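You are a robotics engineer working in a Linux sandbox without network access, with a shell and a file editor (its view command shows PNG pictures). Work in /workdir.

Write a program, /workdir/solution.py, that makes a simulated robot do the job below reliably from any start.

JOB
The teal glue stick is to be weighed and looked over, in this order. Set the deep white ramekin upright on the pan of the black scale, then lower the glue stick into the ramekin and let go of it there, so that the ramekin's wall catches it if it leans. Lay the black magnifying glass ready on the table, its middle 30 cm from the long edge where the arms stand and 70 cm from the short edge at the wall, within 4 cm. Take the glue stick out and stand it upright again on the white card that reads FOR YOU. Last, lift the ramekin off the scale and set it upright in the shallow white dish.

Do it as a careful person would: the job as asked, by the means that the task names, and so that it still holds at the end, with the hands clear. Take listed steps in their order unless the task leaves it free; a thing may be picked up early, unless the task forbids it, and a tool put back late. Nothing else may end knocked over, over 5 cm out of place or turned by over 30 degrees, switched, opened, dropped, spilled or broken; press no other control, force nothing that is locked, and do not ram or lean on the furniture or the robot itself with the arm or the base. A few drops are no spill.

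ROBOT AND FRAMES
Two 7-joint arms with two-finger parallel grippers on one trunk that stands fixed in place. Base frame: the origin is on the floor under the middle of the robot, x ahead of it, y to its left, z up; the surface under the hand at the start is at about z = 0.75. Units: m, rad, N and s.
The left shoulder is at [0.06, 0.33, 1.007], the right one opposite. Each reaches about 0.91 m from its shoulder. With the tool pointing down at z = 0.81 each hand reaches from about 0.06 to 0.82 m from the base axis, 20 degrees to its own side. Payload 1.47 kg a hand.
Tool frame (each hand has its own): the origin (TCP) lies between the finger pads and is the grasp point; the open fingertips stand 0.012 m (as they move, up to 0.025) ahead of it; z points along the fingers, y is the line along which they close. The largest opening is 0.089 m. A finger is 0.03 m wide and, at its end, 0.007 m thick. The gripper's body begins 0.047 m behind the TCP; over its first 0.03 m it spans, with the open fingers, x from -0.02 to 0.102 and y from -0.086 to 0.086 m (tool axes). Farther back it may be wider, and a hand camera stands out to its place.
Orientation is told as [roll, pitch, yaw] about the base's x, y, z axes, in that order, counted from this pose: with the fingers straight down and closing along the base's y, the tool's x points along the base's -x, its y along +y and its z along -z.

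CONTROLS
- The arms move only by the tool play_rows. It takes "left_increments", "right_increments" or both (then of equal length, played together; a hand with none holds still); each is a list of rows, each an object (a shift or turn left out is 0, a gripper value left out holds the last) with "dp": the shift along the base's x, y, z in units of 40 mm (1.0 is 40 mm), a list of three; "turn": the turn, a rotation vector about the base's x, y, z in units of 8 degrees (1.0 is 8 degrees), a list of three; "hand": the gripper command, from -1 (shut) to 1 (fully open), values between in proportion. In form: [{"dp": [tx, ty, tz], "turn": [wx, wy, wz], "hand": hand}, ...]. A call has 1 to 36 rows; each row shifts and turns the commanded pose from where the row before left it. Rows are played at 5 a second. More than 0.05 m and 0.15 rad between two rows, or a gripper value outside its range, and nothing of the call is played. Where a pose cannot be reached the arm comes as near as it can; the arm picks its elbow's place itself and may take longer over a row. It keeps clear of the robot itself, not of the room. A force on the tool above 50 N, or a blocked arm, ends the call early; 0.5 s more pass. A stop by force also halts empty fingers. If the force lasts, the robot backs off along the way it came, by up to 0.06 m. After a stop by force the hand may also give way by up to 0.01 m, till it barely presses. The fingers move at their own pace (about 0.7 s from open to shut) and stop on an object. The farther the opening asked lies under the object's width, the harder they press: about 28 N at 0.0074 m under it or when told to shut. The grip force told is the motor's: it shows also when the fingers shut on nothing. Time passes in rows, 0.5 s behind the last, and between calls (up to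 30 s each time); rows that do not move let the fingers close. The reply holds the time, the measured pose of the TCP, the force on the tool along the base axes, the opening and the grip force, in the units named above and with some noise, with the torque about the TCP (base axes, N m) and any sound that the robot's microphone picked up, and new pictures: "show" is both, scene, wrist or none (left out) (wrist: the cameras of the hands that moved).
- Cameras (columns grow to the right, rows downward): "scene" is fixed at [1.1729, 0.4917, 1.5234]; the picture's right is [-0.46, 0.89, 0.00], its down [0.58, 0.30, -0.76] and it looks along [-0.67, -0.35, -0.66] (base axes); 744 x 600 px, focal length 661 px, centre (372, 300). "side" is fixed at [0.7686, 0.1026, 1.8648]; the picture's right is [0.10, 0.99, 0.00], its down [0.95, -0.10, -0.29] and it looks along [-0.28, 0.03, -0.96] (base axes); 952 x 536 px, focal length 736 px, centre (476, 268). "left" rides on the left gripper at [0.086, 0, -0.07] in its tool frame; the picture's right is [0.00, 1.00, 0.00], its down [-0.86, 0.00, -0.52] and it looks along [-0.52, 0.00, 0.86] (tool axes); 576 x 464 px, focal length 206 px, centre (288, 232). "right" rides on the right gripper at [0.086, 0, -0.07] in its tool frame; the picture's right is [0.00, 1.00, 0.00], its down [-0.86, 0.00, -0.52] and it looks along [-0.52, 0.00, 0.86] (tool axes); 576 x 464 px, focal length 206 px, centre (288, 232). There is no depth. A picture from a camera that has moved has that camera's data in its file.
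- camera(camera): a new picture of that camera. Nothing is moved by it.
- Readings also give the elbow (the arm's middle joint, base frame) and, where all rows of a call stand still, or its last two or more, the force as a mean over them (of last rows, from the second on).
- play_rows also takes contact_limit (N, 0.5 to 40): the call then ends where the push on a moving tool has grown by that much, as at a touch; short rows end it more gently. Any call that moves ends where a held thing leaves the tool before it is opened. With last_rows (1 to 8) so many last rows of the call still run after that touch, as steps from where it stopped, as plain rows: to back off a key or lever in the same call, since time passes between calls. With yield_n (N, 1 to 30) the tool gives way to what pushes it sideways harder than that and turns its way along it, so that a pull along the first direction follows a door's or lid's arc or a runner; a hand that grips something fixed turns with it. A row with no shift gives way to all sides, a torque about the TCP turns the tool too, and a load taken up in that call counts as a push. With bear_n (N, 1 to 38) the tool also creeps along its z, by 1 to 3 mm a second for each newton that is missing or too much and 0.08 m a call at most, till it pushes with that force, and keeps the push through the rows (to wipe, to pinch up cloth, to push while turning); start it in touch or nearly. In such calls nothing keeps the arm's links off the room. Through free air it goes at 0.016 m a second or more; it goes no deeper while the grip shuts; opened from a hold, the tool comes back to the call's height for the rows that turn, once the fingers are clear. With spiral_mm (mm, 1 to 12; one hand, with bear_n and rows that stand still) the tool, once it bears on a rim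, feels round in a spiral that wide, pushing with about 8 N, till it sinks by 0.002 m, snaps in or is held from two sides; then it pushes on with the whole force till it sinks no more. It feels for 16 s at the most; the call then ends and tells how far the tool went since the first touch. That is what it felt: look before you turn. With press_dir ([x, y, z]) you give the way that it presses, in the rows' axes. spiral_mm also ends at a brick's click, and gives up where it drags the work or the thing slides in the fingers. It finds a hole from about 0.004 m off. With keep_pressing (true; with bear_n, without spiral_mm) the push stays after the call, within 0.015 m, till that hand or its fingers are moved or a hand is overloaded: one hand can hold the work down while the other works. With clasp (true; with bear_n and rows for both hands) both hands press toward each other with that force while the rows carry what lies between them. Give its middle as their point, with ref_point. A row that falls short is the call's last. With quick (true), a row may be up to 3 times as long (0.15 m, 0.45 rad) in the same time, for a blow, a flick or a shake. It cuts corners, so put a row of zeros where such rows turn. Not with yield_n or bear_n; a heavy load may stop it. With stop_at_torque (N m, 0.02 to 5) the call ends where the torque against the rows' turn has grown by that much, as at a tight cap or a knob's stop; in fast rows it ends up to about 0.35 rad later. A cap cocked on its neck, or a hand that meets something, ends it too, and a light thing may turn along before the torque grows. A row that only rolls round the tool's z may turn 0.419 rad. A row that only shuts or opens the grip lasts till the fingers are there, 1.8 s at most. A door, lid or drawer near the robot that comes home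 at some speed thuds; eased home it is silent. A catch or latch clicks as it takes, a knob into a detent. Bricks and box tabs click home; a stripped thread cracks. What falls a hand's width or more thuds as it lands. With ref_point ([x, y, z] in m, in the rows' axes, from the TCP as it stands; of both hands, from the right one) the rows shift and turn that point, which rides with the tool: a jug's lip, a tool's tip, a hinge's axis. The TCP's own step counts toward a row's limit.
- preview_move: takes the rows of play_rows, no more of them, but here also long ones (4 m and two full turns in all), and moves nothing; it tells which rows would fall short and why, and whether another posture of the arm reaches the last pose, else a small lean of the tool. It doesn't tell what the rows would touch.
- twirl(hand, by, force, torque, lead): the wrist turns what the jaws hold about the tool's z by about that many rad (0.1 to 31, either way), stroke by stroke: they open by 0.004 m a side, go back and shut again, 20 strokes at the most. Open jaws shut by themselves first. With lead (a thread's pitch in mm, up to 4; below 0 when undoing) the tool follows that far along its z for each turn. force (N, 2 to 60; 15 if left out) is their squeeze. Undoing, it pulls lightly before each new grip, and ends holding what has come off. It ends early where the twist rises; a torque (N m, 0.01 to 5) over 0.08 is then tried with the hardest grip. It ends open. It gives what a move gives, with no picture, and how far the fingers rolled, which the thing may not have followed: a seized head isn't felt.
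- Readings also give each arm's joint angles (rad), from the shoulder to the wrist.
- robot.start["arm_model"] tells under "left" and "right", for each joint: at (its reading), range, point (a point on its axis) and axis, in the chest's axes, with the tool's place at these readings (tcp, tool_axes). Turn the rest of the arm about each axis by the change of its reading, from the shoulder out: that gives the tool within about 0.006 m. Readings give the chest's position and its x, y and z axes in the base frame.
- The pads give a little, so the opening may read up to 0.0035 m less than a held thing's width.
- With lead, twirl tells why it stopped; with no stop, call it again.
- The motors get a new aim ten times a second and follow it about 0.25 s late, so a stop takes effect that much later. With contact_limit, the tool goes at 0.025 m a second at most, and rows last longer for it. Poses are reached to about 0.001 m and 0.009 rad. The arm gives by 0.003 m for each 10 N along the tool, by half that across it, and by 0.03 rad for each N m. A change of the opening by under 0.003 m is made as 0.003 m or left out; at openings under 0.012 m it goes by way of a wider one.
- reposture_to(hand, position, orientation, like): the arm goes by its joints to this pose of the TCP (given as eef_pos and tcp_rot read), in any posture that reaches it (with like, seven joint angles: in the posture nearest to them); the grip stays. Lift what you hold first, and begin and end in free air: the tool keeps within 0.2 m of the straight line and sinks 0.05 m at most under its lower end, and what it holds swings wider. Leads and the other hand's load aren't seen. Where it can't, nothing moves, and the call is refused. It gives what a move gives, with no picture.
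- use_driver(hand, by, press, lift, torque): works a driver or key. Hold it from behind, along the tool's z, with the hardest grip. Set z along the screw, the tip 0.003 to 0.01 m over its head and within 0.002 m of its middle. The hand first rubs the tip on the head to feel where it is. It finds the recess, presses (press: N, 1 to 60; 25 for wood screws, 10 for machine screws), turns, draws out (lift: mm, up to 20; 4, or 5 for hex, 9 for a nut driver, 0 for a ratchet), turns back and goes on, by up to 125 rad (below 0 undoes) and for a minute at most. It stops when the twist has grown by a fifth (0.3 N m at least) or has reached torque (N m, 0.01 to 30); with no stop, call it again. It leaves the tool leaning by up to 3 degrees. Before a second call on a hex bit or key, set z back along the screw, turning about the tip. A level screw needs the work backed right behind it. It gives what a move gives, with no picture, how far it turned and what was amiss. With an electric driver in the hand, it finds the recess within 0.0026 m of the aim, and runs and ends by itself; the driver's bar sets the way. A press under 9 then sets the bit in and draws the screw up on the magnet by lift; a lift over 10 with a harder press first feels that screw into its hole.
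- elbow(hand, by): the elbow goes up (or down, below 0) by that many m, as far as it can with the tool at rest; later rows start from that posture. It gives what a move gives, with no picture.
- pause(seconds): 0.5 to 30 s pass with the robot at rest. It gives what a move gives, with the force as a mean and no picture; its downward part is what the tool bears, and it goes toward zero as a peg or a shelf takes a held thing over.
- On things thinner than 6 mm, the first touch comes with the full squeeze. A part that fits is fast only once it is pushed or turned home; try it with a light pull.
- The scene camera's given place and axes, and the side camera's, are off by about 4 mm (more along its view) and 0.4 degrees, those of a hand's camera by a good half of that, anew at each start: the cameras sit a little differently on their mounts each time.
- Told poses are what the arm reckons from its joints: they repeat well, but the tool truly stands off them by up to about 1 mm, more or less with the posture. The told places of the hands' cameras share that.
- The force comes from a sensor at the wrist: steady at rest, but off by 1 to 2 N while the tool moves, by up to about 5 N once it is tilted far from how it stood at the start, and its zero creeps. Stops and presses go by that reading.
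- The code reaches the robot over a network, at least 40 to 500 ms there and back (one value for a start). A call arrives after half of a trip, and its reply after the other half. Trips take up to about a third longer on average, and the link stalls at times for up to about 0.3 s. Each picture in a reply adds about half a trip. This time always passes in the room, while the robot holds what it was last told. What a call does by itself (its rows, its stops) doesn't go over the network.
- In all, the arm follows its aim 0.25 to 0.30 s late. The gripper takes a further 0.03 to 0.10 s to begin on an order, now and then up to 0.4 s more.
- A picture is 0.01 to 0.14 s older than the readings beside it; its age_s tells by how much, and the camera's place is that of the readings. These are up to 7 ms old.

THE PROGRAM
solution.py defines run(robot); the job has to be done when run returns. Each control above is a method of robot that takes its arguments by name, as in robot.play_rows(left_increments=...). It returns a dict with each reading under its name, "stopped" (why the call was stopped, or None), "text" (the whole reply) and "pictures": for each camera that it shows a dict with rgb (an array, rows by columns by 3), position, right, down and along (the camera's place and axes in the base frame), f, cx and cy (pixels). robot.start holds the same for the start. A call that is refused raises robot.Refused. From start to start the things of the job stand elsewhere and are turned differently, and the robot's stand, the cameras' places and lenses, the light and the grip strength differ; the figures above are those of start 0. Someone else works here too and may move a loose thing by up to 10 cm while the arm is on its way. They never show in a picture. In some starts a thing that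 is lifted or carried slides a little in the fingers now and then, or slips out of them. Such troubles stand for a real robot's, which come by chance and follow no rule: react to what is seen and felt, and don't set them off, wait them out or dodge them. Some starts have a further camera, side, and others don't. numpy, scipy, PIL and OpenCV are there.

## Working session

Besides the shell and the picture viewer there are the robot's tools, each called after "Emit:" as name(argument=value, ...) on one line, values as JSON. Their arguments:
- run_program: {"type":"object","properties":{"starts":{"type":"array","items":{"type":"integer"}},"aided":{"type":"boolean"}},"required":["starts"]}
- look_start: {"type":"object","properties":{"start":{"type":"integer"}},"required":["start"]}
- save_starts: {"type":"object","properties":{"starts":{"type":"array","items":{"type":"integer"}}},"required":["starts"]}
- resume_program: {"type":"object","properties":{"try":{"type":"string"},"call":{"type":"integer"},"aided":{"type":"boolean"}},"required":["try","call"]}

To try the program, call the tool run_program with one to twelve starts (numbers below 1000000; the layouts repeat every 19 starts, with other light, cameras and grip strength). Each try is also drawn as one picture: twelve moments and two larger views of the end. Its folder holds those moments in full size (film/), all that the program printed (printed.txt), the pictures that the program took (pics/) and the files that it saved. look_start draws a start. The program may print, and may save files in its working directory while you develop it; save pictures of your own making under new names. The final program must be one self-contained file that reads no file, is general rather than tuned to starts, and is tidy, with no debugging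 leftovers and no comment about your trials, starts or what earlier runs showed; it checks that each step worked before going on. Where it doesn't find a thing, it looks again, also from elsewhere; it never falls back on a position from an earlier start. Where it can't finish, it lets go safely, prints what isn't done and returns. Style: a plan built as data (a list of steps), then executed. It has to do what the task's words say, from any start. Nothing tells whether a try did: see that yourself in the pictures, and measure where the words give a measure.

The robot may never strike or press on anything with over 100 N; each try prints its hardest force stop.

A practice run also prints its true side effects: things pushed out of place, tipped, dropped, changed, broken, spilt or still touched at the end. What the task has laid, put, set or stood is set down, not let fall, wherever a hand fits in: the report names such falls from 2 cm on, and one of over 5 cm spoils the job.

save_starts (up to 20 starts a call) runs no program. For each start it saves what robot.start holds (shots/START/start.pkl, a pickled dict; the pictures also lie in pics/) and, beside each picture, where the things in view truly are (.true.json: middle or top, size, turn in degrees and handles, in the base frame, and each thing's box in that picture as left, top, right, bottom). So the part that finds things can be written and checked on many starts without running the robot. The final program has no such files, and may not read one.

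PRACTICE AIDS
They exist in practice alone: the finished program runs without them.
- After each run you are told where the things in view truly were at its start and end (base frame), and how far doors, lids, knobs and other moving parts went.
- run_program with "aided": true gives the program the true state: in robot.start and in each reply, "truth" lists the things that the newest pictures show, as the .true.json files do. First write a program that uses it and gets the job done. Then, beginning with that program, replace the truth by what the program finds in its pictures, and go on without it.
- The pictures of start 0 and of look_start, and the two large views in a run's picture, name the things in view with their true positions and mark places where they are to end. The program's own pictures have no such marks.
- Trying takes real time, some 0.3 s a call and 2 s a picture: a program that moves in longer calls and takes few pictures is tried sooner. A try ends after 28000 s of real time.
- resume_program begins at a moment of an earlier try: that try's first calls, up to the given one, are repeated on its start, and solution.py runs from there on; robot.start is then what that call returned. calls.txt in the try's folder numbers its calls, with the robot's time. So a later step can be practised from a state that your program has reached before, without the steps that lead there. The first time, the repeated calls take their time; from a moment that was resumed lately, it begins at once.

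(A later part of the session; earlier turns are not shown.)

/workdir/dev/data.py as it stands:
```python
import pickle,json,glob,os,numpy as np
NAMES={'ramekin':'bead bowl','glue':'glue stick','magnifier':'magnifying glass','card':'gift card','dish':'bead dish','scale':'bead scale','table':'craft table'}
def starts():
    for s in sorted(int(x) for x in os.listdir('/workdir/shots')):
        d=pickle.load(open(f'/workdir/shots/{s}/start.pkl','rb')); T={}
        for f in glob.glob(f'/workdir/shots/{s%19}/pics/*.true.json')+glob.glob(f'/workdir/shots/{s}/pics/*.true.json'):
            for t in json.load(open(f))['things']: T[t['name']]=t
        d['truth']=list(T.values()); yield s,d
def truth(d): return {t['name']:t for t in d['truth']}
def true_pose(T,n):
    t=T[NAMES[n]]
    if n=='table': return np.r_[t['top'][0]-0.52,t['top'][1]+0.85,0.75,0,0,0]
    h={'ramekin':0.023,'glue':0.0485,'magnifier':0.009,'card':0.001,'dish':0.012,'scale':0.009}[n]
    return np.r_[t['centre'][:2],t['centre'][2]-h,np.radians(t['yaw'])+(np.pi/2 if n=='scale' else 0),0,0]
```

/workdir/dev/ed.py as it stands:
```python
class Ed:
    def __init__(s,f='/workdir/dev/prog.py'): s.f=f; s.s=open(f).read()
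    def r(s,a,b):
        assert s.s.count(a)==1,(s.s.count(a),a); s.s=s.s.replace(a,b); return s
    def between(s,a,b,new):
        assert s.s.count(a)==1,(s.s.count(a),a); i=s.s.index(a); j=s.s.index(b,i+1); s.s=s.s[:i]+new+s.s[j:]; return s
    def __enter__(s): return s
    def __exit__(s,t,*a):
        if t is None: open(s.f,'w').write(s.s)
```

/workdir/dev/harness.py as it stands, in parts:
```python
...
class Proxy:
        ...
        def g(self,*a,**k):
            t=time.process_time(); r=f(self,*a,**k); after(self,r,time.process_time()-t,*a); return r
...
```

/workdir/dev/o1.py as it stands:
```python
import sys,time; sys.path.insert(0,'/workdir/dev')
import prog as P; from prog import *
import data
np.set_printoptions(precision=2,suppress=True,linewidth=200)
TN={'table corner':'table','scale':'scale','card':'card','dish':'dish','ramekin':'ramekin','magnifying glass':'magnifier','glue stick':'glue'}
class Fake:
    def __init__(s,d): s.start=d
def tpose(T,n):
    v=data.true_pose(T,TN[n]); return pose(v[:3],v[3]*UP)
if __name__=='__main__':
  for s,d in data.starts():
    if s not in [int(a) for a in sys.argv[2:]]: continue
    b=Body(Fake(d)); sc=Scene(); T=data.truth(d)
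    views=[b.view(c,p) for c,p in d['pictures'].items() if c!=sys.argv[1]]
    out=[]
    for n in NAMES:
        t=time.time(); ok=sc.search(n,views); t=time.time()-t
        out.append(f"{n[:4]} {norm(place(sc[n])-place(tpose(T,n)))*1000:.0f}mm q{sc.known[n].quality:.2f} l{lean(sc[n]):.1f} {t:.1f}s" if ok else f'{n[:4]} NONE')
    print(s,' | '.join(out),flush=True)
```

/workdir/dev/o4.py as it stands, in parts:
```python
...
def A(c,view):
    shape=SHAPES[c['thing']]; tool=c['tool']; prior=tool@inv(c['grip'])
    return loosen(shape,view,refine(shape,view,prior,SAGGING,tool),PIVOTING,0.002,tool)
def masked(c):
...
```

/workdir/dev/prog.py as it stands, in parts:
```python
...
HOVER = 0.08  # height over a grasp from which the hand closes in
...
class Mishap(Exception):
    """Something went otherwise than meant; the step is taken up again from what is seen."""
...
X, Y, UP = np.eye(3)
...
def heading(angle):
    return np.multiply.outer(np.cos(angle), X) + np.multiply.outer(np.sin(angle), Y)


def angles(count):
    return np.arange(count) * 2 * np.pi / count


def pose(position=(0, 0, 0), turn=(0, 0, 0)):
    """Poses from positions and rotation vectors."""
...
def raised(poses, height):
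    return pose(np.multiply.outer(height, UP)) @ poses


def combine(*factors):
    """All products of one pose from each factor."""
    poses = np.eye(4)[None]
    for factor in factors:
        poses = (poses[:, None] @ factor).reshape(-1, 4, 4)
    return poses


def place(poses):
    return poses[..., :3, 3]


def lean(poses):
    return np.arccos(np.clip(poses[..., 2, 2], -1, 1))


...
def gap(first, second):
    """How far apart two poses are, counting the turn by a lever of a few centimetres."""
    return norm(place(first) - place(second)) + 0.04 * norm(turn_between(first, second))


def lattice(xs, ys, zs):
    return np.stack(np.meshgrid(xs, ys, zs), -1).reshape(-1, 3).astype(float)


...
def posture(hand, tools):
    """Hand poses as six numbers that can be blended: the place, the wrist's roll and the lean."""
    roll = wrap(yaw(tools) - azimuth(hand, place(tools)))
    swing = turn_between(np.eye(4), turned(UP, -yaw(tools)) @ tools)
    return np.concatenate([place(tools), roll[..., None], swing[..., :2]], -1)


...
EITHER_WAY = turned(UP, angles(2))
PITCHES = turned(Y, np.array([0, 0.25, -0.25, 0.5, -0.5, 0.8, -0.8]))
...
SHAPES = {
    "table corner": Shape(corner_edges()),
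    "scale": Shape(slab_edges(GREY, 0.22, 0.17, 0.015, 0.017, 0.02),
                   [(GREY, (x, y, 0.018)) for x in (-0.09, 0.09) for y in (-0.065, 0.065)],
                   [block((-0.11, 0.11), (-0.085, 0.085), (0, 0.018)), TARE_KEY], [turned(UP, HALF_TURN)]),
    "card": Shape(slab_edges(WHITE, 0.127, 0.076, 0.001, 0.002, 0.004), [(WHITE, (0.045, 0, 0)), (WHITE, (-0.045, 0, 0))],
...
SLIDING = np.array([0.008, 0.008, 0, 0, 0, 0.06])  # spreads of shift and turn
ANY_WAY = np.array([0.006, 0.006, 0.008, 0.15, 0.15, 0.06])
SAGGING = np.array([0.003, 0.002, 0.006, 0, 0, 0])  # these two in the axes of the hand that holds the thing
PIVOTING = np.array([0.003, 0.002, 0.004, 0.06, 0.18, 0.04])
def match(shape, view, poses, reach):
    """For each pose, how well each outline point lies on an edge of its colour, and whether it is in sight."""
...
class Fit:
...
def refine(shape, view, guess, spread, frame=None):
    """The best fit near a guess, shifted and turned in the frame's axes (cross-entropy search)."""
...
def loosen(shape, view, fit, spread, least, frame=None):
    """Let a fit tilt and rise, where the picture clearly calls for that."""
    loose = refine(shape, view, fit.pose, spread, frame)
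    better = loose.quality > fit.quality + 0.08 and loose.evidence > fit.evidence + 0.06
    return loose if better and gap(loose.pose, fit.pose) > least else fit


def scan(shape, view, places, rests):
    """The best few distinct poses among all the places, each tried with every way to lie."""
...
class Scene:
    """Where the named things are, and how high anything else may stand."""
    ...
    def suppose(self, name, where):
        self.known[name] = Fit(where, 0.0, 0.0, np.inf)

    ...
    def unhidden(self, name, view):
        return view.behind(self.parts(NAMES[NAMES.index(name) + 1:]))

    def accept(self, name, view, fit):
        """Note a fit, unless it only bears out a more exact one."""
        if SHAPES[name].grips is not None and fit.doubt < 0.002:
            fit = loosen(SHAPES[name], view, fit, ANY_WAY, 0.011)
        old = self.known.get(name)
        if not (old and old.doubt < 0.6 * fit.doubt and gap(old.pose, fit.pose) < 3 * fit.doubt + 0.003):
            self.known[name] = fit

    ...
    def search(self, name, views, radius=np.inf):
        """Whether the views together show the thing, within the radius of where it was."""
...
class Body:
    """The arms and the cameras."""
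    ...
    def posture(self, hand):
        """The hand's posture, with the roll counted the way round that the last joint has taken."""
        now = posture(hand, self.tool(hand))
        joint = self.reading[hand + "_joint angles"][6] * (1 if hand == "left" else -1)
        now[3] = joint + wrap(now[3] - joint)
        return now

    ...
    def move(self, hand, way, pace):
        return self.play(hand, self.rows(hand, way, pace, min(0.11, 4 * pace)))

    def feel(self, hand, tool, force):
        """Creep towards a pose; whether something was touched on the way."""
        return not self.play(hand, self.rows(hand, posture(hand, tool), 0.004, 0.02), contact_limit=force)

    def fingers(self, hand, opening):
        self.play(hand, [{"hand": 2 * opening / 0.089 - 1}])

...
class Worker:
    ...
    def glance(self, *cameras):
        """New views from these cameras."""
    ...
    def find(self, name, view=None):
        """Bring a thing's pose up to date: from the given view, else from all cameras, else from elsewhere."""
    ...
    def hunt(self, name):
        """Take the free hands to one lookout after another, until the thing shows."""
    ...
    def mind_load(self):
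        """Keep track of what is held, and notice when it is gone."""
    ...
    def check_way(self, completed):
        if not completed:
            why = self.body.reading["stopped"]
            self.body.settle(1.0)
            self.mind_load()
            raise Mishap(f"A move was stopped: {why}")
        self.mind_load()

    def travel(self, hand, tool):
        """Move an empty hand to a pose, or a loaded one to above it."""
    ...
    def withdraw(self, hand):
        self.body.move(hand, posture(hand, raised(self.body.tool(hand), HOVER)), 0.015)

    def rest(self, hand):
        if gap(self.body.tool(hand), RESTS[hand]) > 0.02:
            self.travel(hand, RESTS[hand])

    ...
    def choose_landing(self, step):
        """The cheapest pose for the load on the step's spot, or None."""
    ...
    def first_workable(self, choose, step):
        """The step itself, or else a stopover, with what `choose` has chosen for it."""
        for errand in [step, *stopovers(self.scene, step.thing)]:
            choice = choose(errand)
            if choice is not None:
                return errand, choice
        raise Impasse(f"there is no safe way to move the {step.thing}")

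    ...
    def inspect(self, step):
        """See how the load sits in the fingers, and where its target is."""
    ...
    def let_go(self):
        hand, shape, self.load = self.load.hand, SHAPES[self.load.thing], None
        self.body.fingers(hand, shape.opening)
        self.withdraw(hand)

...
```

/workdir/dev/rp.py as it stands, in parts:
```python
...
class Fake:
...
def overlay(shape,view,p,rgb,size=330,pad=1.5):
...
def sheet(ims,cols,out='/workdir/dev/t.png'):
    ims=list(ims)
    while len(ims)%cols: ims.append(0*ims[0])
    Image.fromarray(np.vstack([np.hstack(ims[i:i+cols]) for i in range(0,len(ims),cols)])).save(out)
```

View /workdir/dev/t.png

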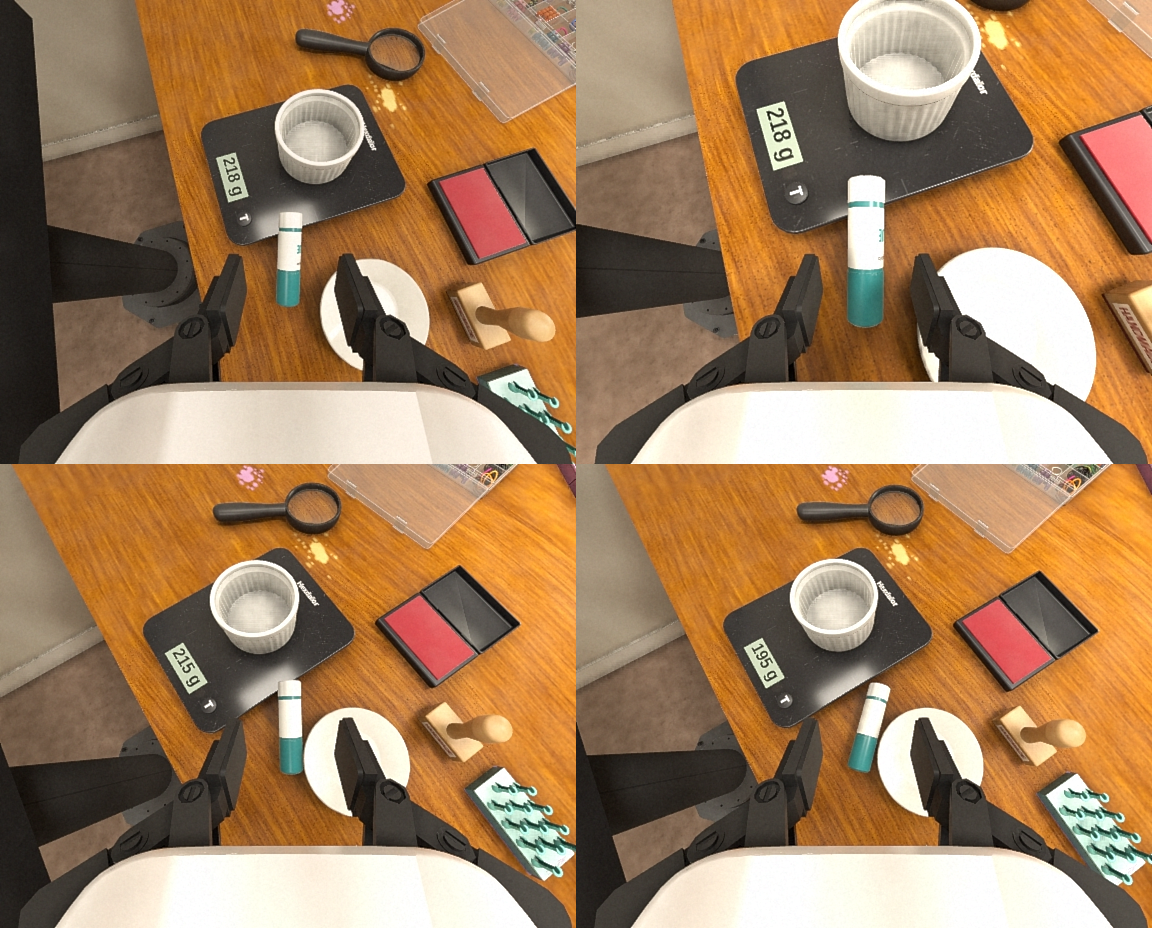

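```bash
cd /workdir/dev; cat > e2.py <<'EOF'
from ed import Ed
with Ed() as e:
    e.r('if fit.quality > 0.6 and fit.seen > 0.75]','if fit.quality > 0.6 and fit.seen > 0.75 and fit.doubt < 0.008]')
    e.r('"""Whether a view shows both edges','"""Whether a near view shows both edges')
    e.r('''    out = heading(angles(12))
''','''    out = heading(angles(24))
''')
    e.r('(0, 0, 0.016), 0.01),','(0, 0, 0.016), 0.006),')
    e.r('lattice(0, 0, (0.025, 0.05, 0.075))','lattice(0, 0, (0.012, 0.03, 0.05, 0.07, 0.085))')
    e.r('(0.6, 1.0, 1.35, np.pi / 2)]','(0.6, 1.0, 1.35, np.pi / 2, 1.8)]')
    e.r('round=True, opening=0.055,','round=True, opening=0.046,')
    e.r('PIVOTING = np.array([0.003, 0.002, 0.004, 0.06, 0.18, 0.04])','PIVOTING = np.array([0.002, 0.0012, 0.0025, 0.03, 0.09, 0.02])')
    e.between('def loosen(','def scan(','''def fit_free(shape, view, guess):
    """The best fit of a thing at rest. It may tilt and rise, where a near picture clearly calls for that."""
    fit = refine(shape, view, guess, SLIDING)
    if shape.grips is None or fit.doubt > 0.0026 or fit.quality < 0.3:
        return fit
    loose = refine(shape, view, fit.pose, ANY_WAY)
    better = loose.quality > fit.quality + 0.08 and loose.evidence > fit.evidence + 0.06
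    return loose if better and gap(loose.pose, fit.pose) > 0.011 else fit


def fit_held(shape, view, guess, tool):
    """The best fit of a thing in the fingers, where it may have sagged, or pivoted between the pads."""
    pads = raised(np.eye(4), -0.015)
    pads = tool @ pads
    sagged = refine(shape, view, guess, SAGGING, pads)
    pivoted = [refine(shape, view, pads @ pitch @ inv(pads) @ guess, PIVOTING, pads) for pitch in PITCHES[:5]]
    return max([sagged, *pivoted], key=lambda fit: fit.evidence + 0.04 * (fit is sagged))


'''.replace('''    pads = raised(np.eye(4), -0.015)
    pads = tool @ pads
''','''    pads = tool @ pose(-0.015 * UP)
'''))
    e.r('''    def accept(self, name, view, fit):
        """Note a fit, unless it only bears out a more exact one."""
        if SHAPES[name].grips is not None and fit.doubt < 0.002:
            fit = loosen(SHAPES[name], view, fit, ANY_WAY, 0.011)
''','''    def accept(self, name, fit):
        """Note a fit, unless it only bears out a more exact one."""
''')
    e.r('''        view = self.unhidden(name, view)
        fit = refine(SHAPES[name], view, self[name], SLIDING)
        if fit.fair and fit.quality > 0.6:
            self.accept(name, view, fit)
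''','''        fit = fit_free(SHAPES[name], self.unhidden(name, view), self[name])
        if fit.fair and fit.quality > 0.6:
            self.accept(name, fit)
''')
    e.r('''                fits = [refine(shape, view, guess, SLIDING) for view in views]
                evidence = favour + sum(max(fit.evidence, -0.15) for fit in fits)
                fair = [(view, fit) for view, fit in zip(views, fits) if fit.fair]
                if fair and evidence > most:
                    most, best = evidence, max(fair, key=lambda pair: pair[1].evidence / pair[1].doubt)
''','''                fits = [fit_free(shape, view, guess) for view in views]
                evidence = favour + sum(max(fit.evidence, -0.15) for fit in fits)
                fair = [fit for fit in fits if fit.fair]
                if fair and evidence > most:
                    most, best = evidence, max(fair, key=lambda fit: fit.evidence / fit.doubt)
''')
    e.r('self.accept(name, *best)','self.accept(name, best)')
    e.r('''            self.hunt(name)
            raise Mishap(f"The {name} had to be looked for from elsewhere.")
''','''            self.hunt(name)
''')
    e.between('''        for height, allowed in ((HOVER''','''        body.fingers(hand, 0.0)''','''        for height, allowed in ((HOVER, 0.015), (0.05, 0.008), (0.0, 0.008)):
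            stop = raised(scene[thing] @ grip, height)
            if height and height < HOVER:
                self.check_way(body.move(hand, posture(hand, stop), 0.012))
            elif not height and body.feel(hand, stop, 4):
                self.withdraw(hand)
                raise Mishap(f"The hand met something on its way down to the {thing}.")
            self.find(thing, *self.glance(hand))
            if gap(body.tool(hand), raised(scene[thing] @ grip, height)) > allowed:
                if not height:
                    self.withdraw(hand)
                raise Mishap(f"The {thing} is not where it was last seen.")
''')
    e.between('''    def inspect(self''','''    def let_go(self''','''    def inspect(self, step):
        """See how the load sits in the fingers, and where its target is."""
        view, = self.glance(self.load.hand)
        tool = self.body.tool(self.load.hand)
        fit = fit_held(SHAPES[step.thing], view, self.scene[step.thing], tool)
        if fit.quality > 0.35:
            self.load.grip = inv(fit.pose) @ tool
            self.mind_load()
        self.find(step.target, view)

    def lower(self, aim):
        """Feel down past a hand pose, until a firmer push takes the load no further."""
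        hand = self.load.hand
        for force in (2, 4, 4, 4):
            before = self.body.tool(hand)
            touched = self.body.feel(hand, raised(aim, -0.04), force)
            self.mind_load()
            if touched and force > 2 and gap(before, self.body.tool(hand)) < 0.005:
                return
        raise Mishap(f"The {self.load.thing} found nothing to stand on.")

    def set_down(self, step):
        body, scene, load = self.body, self.scene, self.load
        step, goal = self.first_workable(self.choose_landing, step)
        aim = goal @ load.grip
        self.travel(load.hand, aim)
        self.inspect(step)
        goal = self.choose_landing(step)
        if goal is None or gap(aim, goal @ load.grip) > 0.025:
            raise Mishap(f"The {step.thing} has slid in the fingers, or its spot has shifted.")
        aim = goal @ load.grip
        self.check_way(body.move(load.hand, posture(load.hand, raised(aim, place(body.tool(load.hand) - aim)[2])), 0.008))
        self.lower(aim)
        if place(body.tool(load.hand) - aim)[2] > 0.01:
            raise Mishap(f"The {step.thing} touched something before it was down.")
        self.let_go()
        scene.suppose(step.thing, goal)
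        view, = self.glance(load.hand)
        self.find(step.thing, view)
        self.find(step.target, view)

''')
EOF
python e2.py; sed -i 's/return loosen(shape,view,refine(shape,view,prior,SAGGING,tool),PIVOTING,0.002,tool)/return fit_held(shape,view,prior,tool)/' o4.py; sed -i "s/,'| Am'.*$/)/" o4.py; python o4.py g; python o1.py side 0 1 2 3 4 5 6 7 8 9 10 11 12 13 14 15 16 17 18 | sed 's/tabl[^|]*| //; s/ l0.0//g'
```

```text
9_0:66 tilt 0 prior   1   1  | A   2   4 l 0 q0.60
9_0:71 tilt 0 prior   1   1  | A   8   4 l17 q0.65
9_0:126 tilt 0 prior   1  -0  | A   1  -3 l 0 q0.58
9_0:131 tilt 0 prior   1  -1  | A   2  -4 l 0 q0.49
9_11:51 tilt 0 prior   1   0  | A   0  -0 l 0 q0.63
9_11:56 tilt 0 prior   1  -1  | A  16   5 l34 q0.65
9_11:122 tilt 0 prior   1  -1  | A   2  -3 l 0 q0.64
9_11:127 tilt 0 prior   1  -0  | A   1  -2 l 0 q0.56
9_5:52 tilt 0 prior   1  -1  | A   1  -0 l 0 q0.67
9_5:57 tilt 0 prior   1  -1  | A   6   0 l16 q0.70
9_5:106 tilt 0 prior   0  -1  | A   1  -2 l 0 q0.52
9_5:111 tilt 0 prior   0  -1  | A   1  -3 l 0 q0.44
0_1:166 tilt 1 prior   1  -1  | A   0  -3 l 0 q0.67
0_1:171 tilt 0 prior   0  -1  | A  11   1 l26 q0.61
0_2:165 tilt 0 prior   1   0  | A   0  -3 l 0 q0.72
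0_2:170 tilt 0 prior   1   0  | A   0  -3 l 0 q0.58
0_3:156 tilt 0 prior   1  -0  | A   1  -1 l 0 q0.57
0_3:161 tilt 0 prior   1  -1  | A   0  -3 l 0 q0.51
0_4:57 tilt 0 prior   1  -1  | A   2   1 l 0 q0.55
0_4:62 tilt 0 prior   1  -1  | A   7   2 l12 q0.61
0_4:170 tilt 0 prior   1  -1  | A   1  -1 l 0 q0.64
0_4:175 tilt 0 prior   1  -1  | A   1  -1 l 0 q0.62
0_6:51 tilt 0 prior   0  -1  | A   1  -1 l 0 q0.67
0_6:56 tilt 0 prior   1  -1  | A   6  -1 l12 q0.67
0_7:53 tilt 0 prior   1  -1  | A   2  -1 l 0 q0.74
0_7:58 tilt 1 prior   2  -1  | A   7  -1 l24 q0.72
0_7:109 tilt 0 prior   1  -1  | A   1  -1 l 0 q0.64
0_7:114 tilt 0 prior   1  -1  | A   1   1 l 0 q0.58
0 scal 1mm q0.66 1.2s | card 1mm q0.92 1.5s | dish 0mm q0.92 0.3s | rame 2mm q0.69 0.3s | magn 2mm q0.60 4.1s | glue 1mm q0.88 0.3s
1 scal 3mm q0.61 1.8s | card 2mm q0.91 2.0s | dish 1mm q0.92 0.3s | rame 2mm q0.61 0.4s | magn 8mm q0.62 4.6s | glue 6mm q0.69 2.1s
2 scal 4mm q0.68 2.3s | card 3mm q0.94 2.5s | dish 2mm q0.93 0.4s | rame 5mm q0.63 0.4s | magn 1mm q0.64 5.6s | glue 1mm q0.87 0.2s
3 scal 2mm q0.59 1.6s | card 2mm q0.88 1.6s | dish 2mm q0.88 0.2s | rame 4mm q0.61 0.4s | magn 4mm q0.59 4.5s | glue 2mm q0.85 0.2s
4 scal 6mm q0.54 2.5s | card 1mm q0.92 2.6s | dish 2mm q0.92 0.4s | rame 23mm q0.71 0.6s | magn 3mm q0.70 5.0s | glue 1mm q0.70 2.0s
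5 scal 3mm q0.71 1.6s | card 1mm q0.92 1.7s | dish 1mm q0.93 0.3s | rame 1mm q0.82 0.4s | magn 1mm q0.70 4.1s | glue 2mm q0.68 0.3s
6 scal 5mm q0.60 1.9s | card 1mm q0.89 2.0s | dish 2mm q0.89 0.3s | rame 3mm q0.62 0.6s | magn 5mm q0.62 3.8s | glue 3mm q0.81 0.3s
7 scal 2mm q0.71 2.2s | card 1mm q0.93 2.3s | dish 0mm q0.93 0.4s | rame 2mm q0.75 0.5s | magn 2mm q0.59 5.5s | glue 1mm q0.70 2.0s
8 scal 0mm q0.70 1.5s | card 1mm q0.93 1.6s | dish 1mm q0.92 0.4s | rame 0mm q0.75 0.4s | magn 1mm q0.61 3.6s | glue 2mm q0.68 0.2s
9 scal 2mm q0.65 1.6s | card 1mm q0.91 1.7s | dish 0mm q0.93 0.2s | rame 2mm q0.82 0.4s | magn 1mm q0.61 3.9s | glue 6mm q0.88 2.0s
10 scal 2mm q0.65 1.8s | card 3mm q0.94 2.0s | dish 2mm q0.93 0.3s | rame 2mm q0.62 0.4s | magn 1mm q0.69 4.7s | glue 4mm q0.65 1.9s
11 scal 2mm q0.67 2.1s | card 2mm q0.91 2.3s | dish 2mm q0.91 0.3s | rame 3mm q0.62 0.5s | magn 3mm q0.67 5.0s | glue 1mm q0.85 0.2s
12 scal 1mm q0.73 1.6s | card 0mm q0.90 1.6s | dish 0mm q0.92 0.2s | rame 3mm q0.73 0.4s | magn 1mm q0.66 4.2s | glue 2mm q0.81 0.2s
13 scal 1mm q0.64 1.6s | card 1mm q0.91 1.6s | dish 1mm q0.93 0.3s | rame 0mm q0.60 0.4s | magn 0mm q0.71 4.1s | glue 1mm q0.66 0.2s
14 scal 2mm q0.75 1.5s | card 2mm q0.92 1.9s | dish 1mm q0.91 0.3s | rame 5mm q0.67 0.5s | magn 1mm q0.66 4.4s | glue 3mm q0.60 2.0s
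15 scal 1mm q0.82 1.7s | card 1mm q0.95 1.7s | dish 1mm q0.95 0.3s | rame 4mm q0.67 0.4s | magn 2mm q0.66 3.6s | glue 1mm q0.63 2.0s
16 scal 3mm q0.68 1.4s | card 1mm q0.91 1.4s | dish 2mm q0.93 0.3s | rame 4mm q0.64 0.4s | magn 3mm q0.60 3.2s | glue 5mm q0.91 0.2s
17 scal 0mm q0.76 1.3s | card 3mm q0.94 1.7s | dish 3mm q0.94 0.3s | rame 2mm q0.85 0.4s | magn 3mm q0.67 3.4s | glue 1mm q0.73 0.2s
18 scal 5mm q0.57 1.8s | card 0mm q0.91 1.6s | dish 1mm q0.92 0.3s | rame 2mm q0.70 0.4s | magn 4mm q0.57 4.6s | glue 292mm q0.56 l1.8 1.9s
```

```bash
cd /workdir/dev; cat > o6.py <<'EOF'
from rp import *
cases=pickle.load(open('hand.pkl','rb')); out={}
for c in cases:
    t=c['truth']; low={'ramekin':0.805,'glue stick':0.835,'magnifying glass':0.785}[c['thing']]
    if t['centre'][2]<low: continue
    shape=SHAPES[c['thing']]; tool=c['tool']; guess=tool@inv(c['grip']); view=c['view']; pads=tool@pose(-0.015*UP)
    s=refine(shape,view,guess,SAGGING,pads); p=max([refine(shape,view,pads@q@inv(pads)@guess,PIVOTING,pads) for q in PITCHES[:5]],key=lambda f:f.evidence)
    out.setdefault(c['thing'],[]).append(f"{p.evidence-s.evidence:.2f}:{np.degrees(lean(p.pose)):.0f}/{t['tilt']}")
for k,v in out.items(): print(k,*v)
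import data
for s,d in data.starts():
    if s!=18: continue
    b=Body(Fake(d)); sc=Scene(); T=data.truth(d)
    views=[b.view(c,p) for c,p in d['pictures'].items() if c!='side']
    for n in NAMES: sc.search(n,views)
    v=data.true_pose(T,'glue'); tp=pose(v[:3]); ims=[]
    for view,(c,p) in zip(views,[x for x in d['pictures'].items() if x[0]!='side']):
        f=fit_free(SHAPES['glue stick'],view,tp); g=fit_free(SHAPES['glue stick'],view,sc['glue stick']); print(c,f.quality,f.seen,g.quality,g.seen)
        ims+=[overlay(SHAPES['glue stick'],view,f.pose,p['rgb'],260,2.5),overlay(SHAPES['glue stick'],view,g.pose,p['rgb'],260,2.5)]
    sheet(ims,6)
EOF
python o6.py
```

```text
ramekin 0.03:3/0 0.01:0/0 0.06:5/5 0.01:1/0 0.00:1/0 0.02:1/0 0.01:1/0 0.02:2/1 0.01:1/1 0.01:4/1 0.03:8/7 0.01:3/0 0.01:0/0 0.03:6/0 0.00:3/0 0.01:14/9 -0.02:1/0 -0.00:1/0
glue stick 0.00:0/0 0.03:8/0 -0.02:9/0 0.04:35/0 0.01:7/0 0.01:1/1 0.00:1/0 0.02:2/0 0.02:8/0 0.03:1/0 -0.01:1/0 -0.00:0/0 -0.00:1/0
magnifying glass 0.07:2/0 0.08:3/1 0.07:3/0 0.07:3/0 0.10:11/9 0.05:21/19 0.33:25/23 0.01:2/0 0.04:2/0 0.08:3/0
scene 0.8106968379009342 1.0 0.763570943889426 0.6078431372549019
right 0.0 0.0 0.45510813655980104 1.0
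left 0.24556517313669937 1.0 0.5627585412660944 1.0
```

View /workdir/dev/t.png

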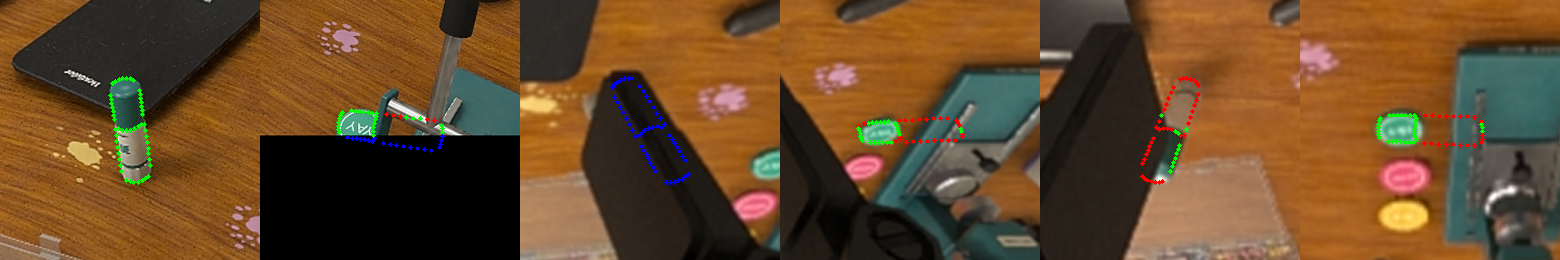

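```bash
cd /workdir/dev; cat > e3.py <<'EOF'
from ed import Ed
with Ed() as e:
    e.r('''    good, seen = match(shape, view, found[None], 0.002)
    return Fit(found, (good * seen).sum() / max(seen.sum(), 1), seen.mean(), view.doubt * norm(place(found) - view.eye))
''','''    (good,), (seen,) = match(shape, view, found[None], 0.002)
    good, kinds = good[seen > 0], shape.outline[seen > 0, -1]
    quality = min([good.sum() / max(len(good), 1)] + [good[kinds == kind].mean() + 0.35 for kind in set(kinds)])
    return Fit(found, quality, seen.mean(), view.doubt * norm(place(found) - view.eye))
''')
    e.r('quality: float  # of the outline that is in sight','quality: float  # of the outline that is in sight; each of its colours has to show')
    e.r('''    width: float = 0.0  # of the fingers, shut on it
''','''    width: float = 0.0  # of the fingers, shut on it
    steadiness: float = 0.04  # evidence that it takes to believe that it has pivoted in the fingers
''')
    e.r('fit.evidence + 0.04 * (fit is sagged)','fit.evidence + shape.steadiness * (fit is sagged)')
    e.r('''round=True, opening=0.046, width=0.025,
''','''
                        round=True, opening=0.046, width=0.025, steadiness=0.1,
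'''.replace('\n','@',1).replace('@','\n',1))
    e.s=e.s.replace('TOPPLED)], \n','TOPPLED)],\n')
    e.r('''opening=0.05, width=0.024,
                              grips=combine(pose((-0.035, 0, 0.026)), EITHER_WAY, PITCHES[:5])),''','''opening=0.046, width=0.02,
                              grips=combine(pose((-0.013, 0, 0.009)), EITHER_WAY, PITCHES[:5], pose(0.017 * UP))),''')
EOF
python e3.py; python o1.py side 18 1 4 14| sed 's/tabl[^|]*| //; s/ l0.0//g'; cd ..; cat > solution.py <<'EOF'
import sys; sys.path.insert(0,'/workdir/dev')
import harness
def run(robot): harness.run(robot)
EOF
```

```text
1 scal 3mm q0.61 1.3s | card 2mm q0.91 1.5s | dish 1mm q0.92 0.2s | rame 2mm q0.61 0.3s | magn 8mm q0.62 3.7s | glue 6mm q0.69 1.5s
4 scal 6mm q0.54 2.0s | card 1mm q0.92 2.2s | dish 2mm q0.92 0.4s | rame 23mm q0.71 0.5s | magn 3mm q0.70 4.6s | glue 1mm q0.70 1.7s
14 scal 2mm q0.75 1.6s | card 2mm q0.92 2.0s | dish 1mm q0.91 0.3s | rame 5mm q0.67 0.4s | magn 1mm q0.66 3.9s | glue 3mm q0.60 1.7s
18 scal 5mm q0.57 1.5s | card 0mm q0.91 1.4s | dish 1mm q0.92 0.2s | rame 2mm q0.70 0.3s | magn 4mm q0.57 4.1s | glue 15mm q0.81 1.7s
```

Emit:
run_program(starts=[2,3,9,12], aided=true)

```text
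start 2: the program ran to its end; ended at 249 s after 176 calls; force stops 0; side effects: none; picture: runs/011_start2/film.png
truly, at the start (base frame, m): bead bowl middle [0.774, 0.208, 0.773], turned 36.0 degrees; bead scale pan top [0.578, -0.01, 0.768], turned -90.0 degrees; glue stick middle [0.444, 0.231, 0.798], turned 36.0 degrees; magnifying glass middle [0.592, 0.405, 0.759], turned -93.0 degrees; craft table top [0.92, -0.01, 0.75], turned 90.0 degrees; gift card middle [0.455, -0.401, 0.751], turned 158.0 degrees; dish top [0.524, -0.254, 0.758], turned 46.0 degrees; bead scale tare button middle [0.474, -0.065, 0.769], slid to -0.0 (shut 0.0, open 0.002); bead dish middle [0.524, -0.254, 0.762], turned 46.0 degrees; bead scale middle [0.56, -0.01, 0.759], turned -90.0 degrees
truly, at the end (base frame, m): bead bowl middle [0.524, -0.254, 0.789], turned -6.0 degrees; bead scale pan top [0.578, -0.01, 0.768], turned -90.0 degrees; glue stick middle [0.455, -0.402, 0.801], turned -25.0 degrees; magnifying glass middle [0.7, 0.142, 0.759], turned -29.0 degrees; craft table top [0.92, -0.01, 0.75], turned 90.0 degrees; gift card middle [0.455, -0.401, 0.751], turned 158.0 degrees; dish top [0.524, -0.254, 0.758], turned 45.0 degrees; bead dish middle [0.524, -0.254, 0.762], turned 45.0 degrees; green travel loom middle [0.678, -0.348, 0.765], turned 178.0 degrees
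truly, parts that move: bead scale tare button slides from 0 (shut) to 2 (open) mm: -0 at the start, -0 to -0 on the way, -0 at the end; start key of the curing box slides from 0 (shut) to 2 (open) mm: -0 at the start, -0 to -0 on the way, -0 at the end; curing drawer slides from 0 (shut) to 115 (open) mm: 0 at the start, 0 to 0 on the way, 0 at the end; press lever turns from 0 (shut) to 62 (open) degrees: -0 at the start, -0 to -0 on the way, -0 at the end; press ram slides from 0 (shut) to 22 (open) mm: 0 at the start, 0 to 0 on the way, 0 at the end; bead box lid turns from 0 (shut) to 186 (open) degrees: 186 at the start, 186 to 186 on the way, 186 at the end; sliding die slides from 0 (shut) to 100 (open) mm: 0 at the start, 0 to 0 on the way, 0 at the end; ink pad lid turns from 0 (shut) to 180 (open) degrees: 180 at the start, 180 to 180 on the way, 180 at the end
[125] The magnifying glass is not where it was last seen.
[248] The job is done.

start 3: the program ran to its end; ended at 241 s after 173 calls; force stops 0; side effects: none; picture: runs/011_start3/film.png
truly, at the start (base frame, m): bead bowl middle [0.66, 0.225, 0.773], turned 29.0 degrees; bead scale pan top [0.578, 0.04, 0.768], turned -90.0 degrees; glue stick middle [0.45, 0.2, 0.798], turned -95.0 degrees; magnifying glass middle [0.487, 0.416, 0.759], turned 108.0 degrees; craft table top [0.92, 0.04, 0.75], turned 90.0 degrees; gift card middle [0.56, -0.298, 0.751], turned -108.0 degrees; dish top [0.553, -0.153, 0.758], turned 160.0 degrees; bead scale tare button middle [0.474, -0.015, 0.769], slid to -0.0 (shut 0.0, open 0.002); bead dish middle [0.553, -0.153, 0.762], turned 160.0 degrees; bead scale middle [0.56, 0.04, 0.759], turned -90.0 degrees; rubber stamp middle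 [0.68, -0.19, 0.786], turned -90.0 degrees; ink pad middle [0.74, -0.09, 0.757], turned 90.0 degrees; green travel loom middle [0.678, -0.298, 0.765], turned 178.0 degrees
truly, at the end (base frame, m): bead bowl middle [0.553, -0.15, 0.789], turned 12.0 degrees; bead scale pan top [0.578, 0.04, 0.768], turned -90.0 degrees; glue stick middle [0.56, -0.298, 0.801], turned -140.0 degrees; magnifying glass middle [0.702, 0.192, 0.759], turned 135.0 degrees; craft table top [0.92, 0.04, 0.75], turned 90.0 degrees; gift card middle [0.56, -0.298, 0.751], turned -108.0 degrees; dish top [0.554, -0.151, 0.758], turned 161.0 degrees; bead dish middle [0.554, -0.151, 0.762], turned 161.0 degrees; green travel loom middle [0.678, -0.298, 0.765], turned 178.0 degrees
truly, parts that move: bead scale tare button slides from 0 (shut) to 2 (open) mm: -0 at the start, -0 to -0 on the way, -0 at the end; start key of the curing box slides from 0 (shut) to 2 (open) mm: -0 at the start, -0 to -0 on the way, -0 at the end; press lever turns from 0 (shut) to 62 (open) degrees: -0 at the start, -0 to -0 on the way, -0 at the end; curing drawer slides from 0 (shut) to 115 (open) mm: 0 at the start, 0 to 0 on the way, 0 at the end; press ram slides from 0 (shut) to 22 (open) mm: 0 at the start, 0 to 0 on the way, 0 at the end; sliding die slides from 0 (shut) to 100 (open) mm: 0 at the start, 0 to 0 on the way, 0 at the end; bead box lid turns from 0 (shut) to 186 (open) degrees: 186 at the start, 186 to 186 on the way, 186 at the end; ink pad lid turns from 0 (shut) to 180 (open) degrees: 180 at the start, 180 to 180 on the way, 180 at the end
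[240] The job is done.

start 9: the program ran to its end; ended at 220 s after 163 calls; force stops 0; side effects: none; picture: runs/011_start9/film.png
truly, at the start (base frame, m): bead bowl middle [0.45, 0.259, 0.773], turned 82.0 degrees; bead scale pan top [0.578, -0.01, 0.768], turned -90.0 degrees; glue stick middle [0.767, 0.215, 0.798], turned 45.0 degrees; magnifying glass middle [0.487, 0.46, 0.759], turned 27.0 degrees; craft table top [0.92, -0.01, 0.75], turned 90.0 degrees; gift card middle [0.553, -0.207, 0.751], turned -162.0 degrees; dish top [0.566, -0.384, 0.758], turned 99.0 degrees; bead scale tare button middle [0.474, -0.065, 0.769], slid to -0.0 (shut 0.0, open 0.002); bead scale middle [0.56, -0.01, 0.759], turned -90.0 degrees; rubber stamp middle [0.68, -0.24, 0.786], turned -90.0 degrees; ink pad middle [0.74, -0.14, 0.757], turned 90.0 degrees; press lever middle [0.857, 0.42, 0.94], turned to -0.0 degrees (shut 0.0, open 62.0); bead dish middle [0.566, -0.384, 0.762], turned 99.0 degrees; finished badge middle [0.795, 0.31, 0.754], turned -80.0 degrees; start key of the curing box middle [0.755, 0.575, 0.849], slid to -0.0 (shut 0.0, open 0.002); green travel loom middle [0.678, -0.348, 0.765], turned 178.0 degrees
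truly, at the end (base frame, m): bead bowl middle [0.566, -0.383, 0.789], turned 9.0 degrees; bead scale pan top [0.578, -0.01, 0.768], turned -90.0 degrees; glue stick middle [0.553, -0.207, 0.801], turned 7.0 degrees; magnifying glass middle [0.698, 0.137, 0.759], turned -15.0 degrees; craft table top [0.92, -0.01, 0.75], turned 90.0 degrees; gift card middle [0.553, -0.207, 0.751], turned -162.0 degrees; dish top [0.566, -0.384, 0.758], turned 99.0 degrees; bead dish middle [0.566, -0.384, 0.762], turned 99.0 degrees; green travel loom middle [0.678, -0.348, 0.765], turned 178.0 degrees
truly, parts that move: bead scale tare button slides from 0 (shut) to 2 (open) mm: -0 at the start, -0 to -0 on the way, -0 at the end; press lever turns from 0 (shut) to 62 (open) degrees: -0 at the start, -0 to -0 on the way, -0 at the end; start key of the curing box slides from 0 (shut) to 2 (open) mm: -0 at the start, -0 to -0 on the way, -0 at the end; curing drawer slides from 0 (shut) to 115 (open) mm: 0 at the start, 0 to 0 on the way, 0 at the end; press ram slides from 0 (shut) to 22 (open) mm: 0 at the start, 0 to 0 on the way, 0 at the end; ink pad lid turns from 0 (shut) to 180 (open) degrees: 180 at the start, 180 to 180 on the way, 180 at the end; bead box lid turns from 0 (shut) to 186 (open) degrees: 186 at the start, 186 to 186 on the way, 186 at the end; sliding die slides from 0 (shut) to 100 (open) mm: 0 at the start, 0 to 0 on the way, 0 at the end
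[220] The job is done.

start 12: the program ran to its end; ended at 246 s after 168 calls; force stops 0; side effects: none; picture: runs/011_start12/film.png
truly, at the start (base frame, m): bead bowl middle [0.562, 0.356, 0.773], turned -101.0 degrees; bead scale pan top [0.578, 0.04, 0.768], turned -90.0 degrees; glue stick middle [0.659, 0.22, 0.798], turned -63.0 degrees; magnifying glass middle [0.439, 0.284, 0.759], turned 85.0 degrees; craft table top [0.92, 0.04, 0.75], turned 90.0 degrees; gift card middle [0.611, -0.099, 0.751], turned -177.0 degrees; dish top [0.553, -0.309, 0.758], turned 81.0 degrees; bead scale tare button middle [0.474, -0.015, 0.769], slid to -0.0 (shut 0.0, open 0.002); bead scale middle [0.56, 0.04, 0.759], turned -90.0 degrees; rubber stamp middle [0.68, -0.19, 0.786], turned -90.0 degrees; bead dish middle [0.553, -0.309, 0.762], turned 81.0 degrees; ink pad middle [0.74, -0.09, 0.757], turned 90.0 degrees; green travel loom middle [0.678, -0.298, 0.765], turned 178.0 degrees
truly, at the end (base frame, m): bead bowl middle [0.553, -0.309, 0.789], turned -160.0 degrees; bead scale pan top [0.578, 0.04, 0.768], turned -90.0 degrees; glue stick middle [0.611, -0.098, 0.801], turned -93.0 degrees; magnifying glass middle [0.698, 0.187, 0.759], turned -30.0 degrees; craft table top [0.92, 0.04, 0.75], turned 90.0 degrees; gift card middle [0.611, -0.099, 0.751], turned -177.0 degrees; dish top [0.553, -0.309, 0.758], turned 81.0 degrees; bead dish middle [0.553, -0.309, 0.762], turned 81.0 degrees; green travel loom middle [0.678, -0.298, 0.765], turned 178.0 degrees
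truly, parts that move: bead scale tare button slides from 0 (shut) to 2 (open) mm: -0 at the start, -0 to -0 on the way, -0 at the end; press lever turns from 0 (shut) to 62 (open) degrees: -0 at the start, -0 to -0 on the way, -0 at the end; curing drawer slides from 0 (shut) to 115 (open) mm: 0 at the start, 0 to 0 on the way, 0 at the end; press ram slides from 0 (shut) to 22 (open) mm: 0 at the start, 0 to 0 on the way, 0 at the end; sliding die slides from 0 (shut) to 100 (open) mm: 0 at the start, 0 to 0 on the way, 0 at the end; bead box lid turns from 0 (shut) to 186 (open) degrees: 186 at the start, 186 to 186 on the way, 186 at the end; ink pad lid turns from 0 (shut) to 180 (open) degrees: 180 at the start, 180 to 180 on the way, 180 at the end
[245] The job is done.
```

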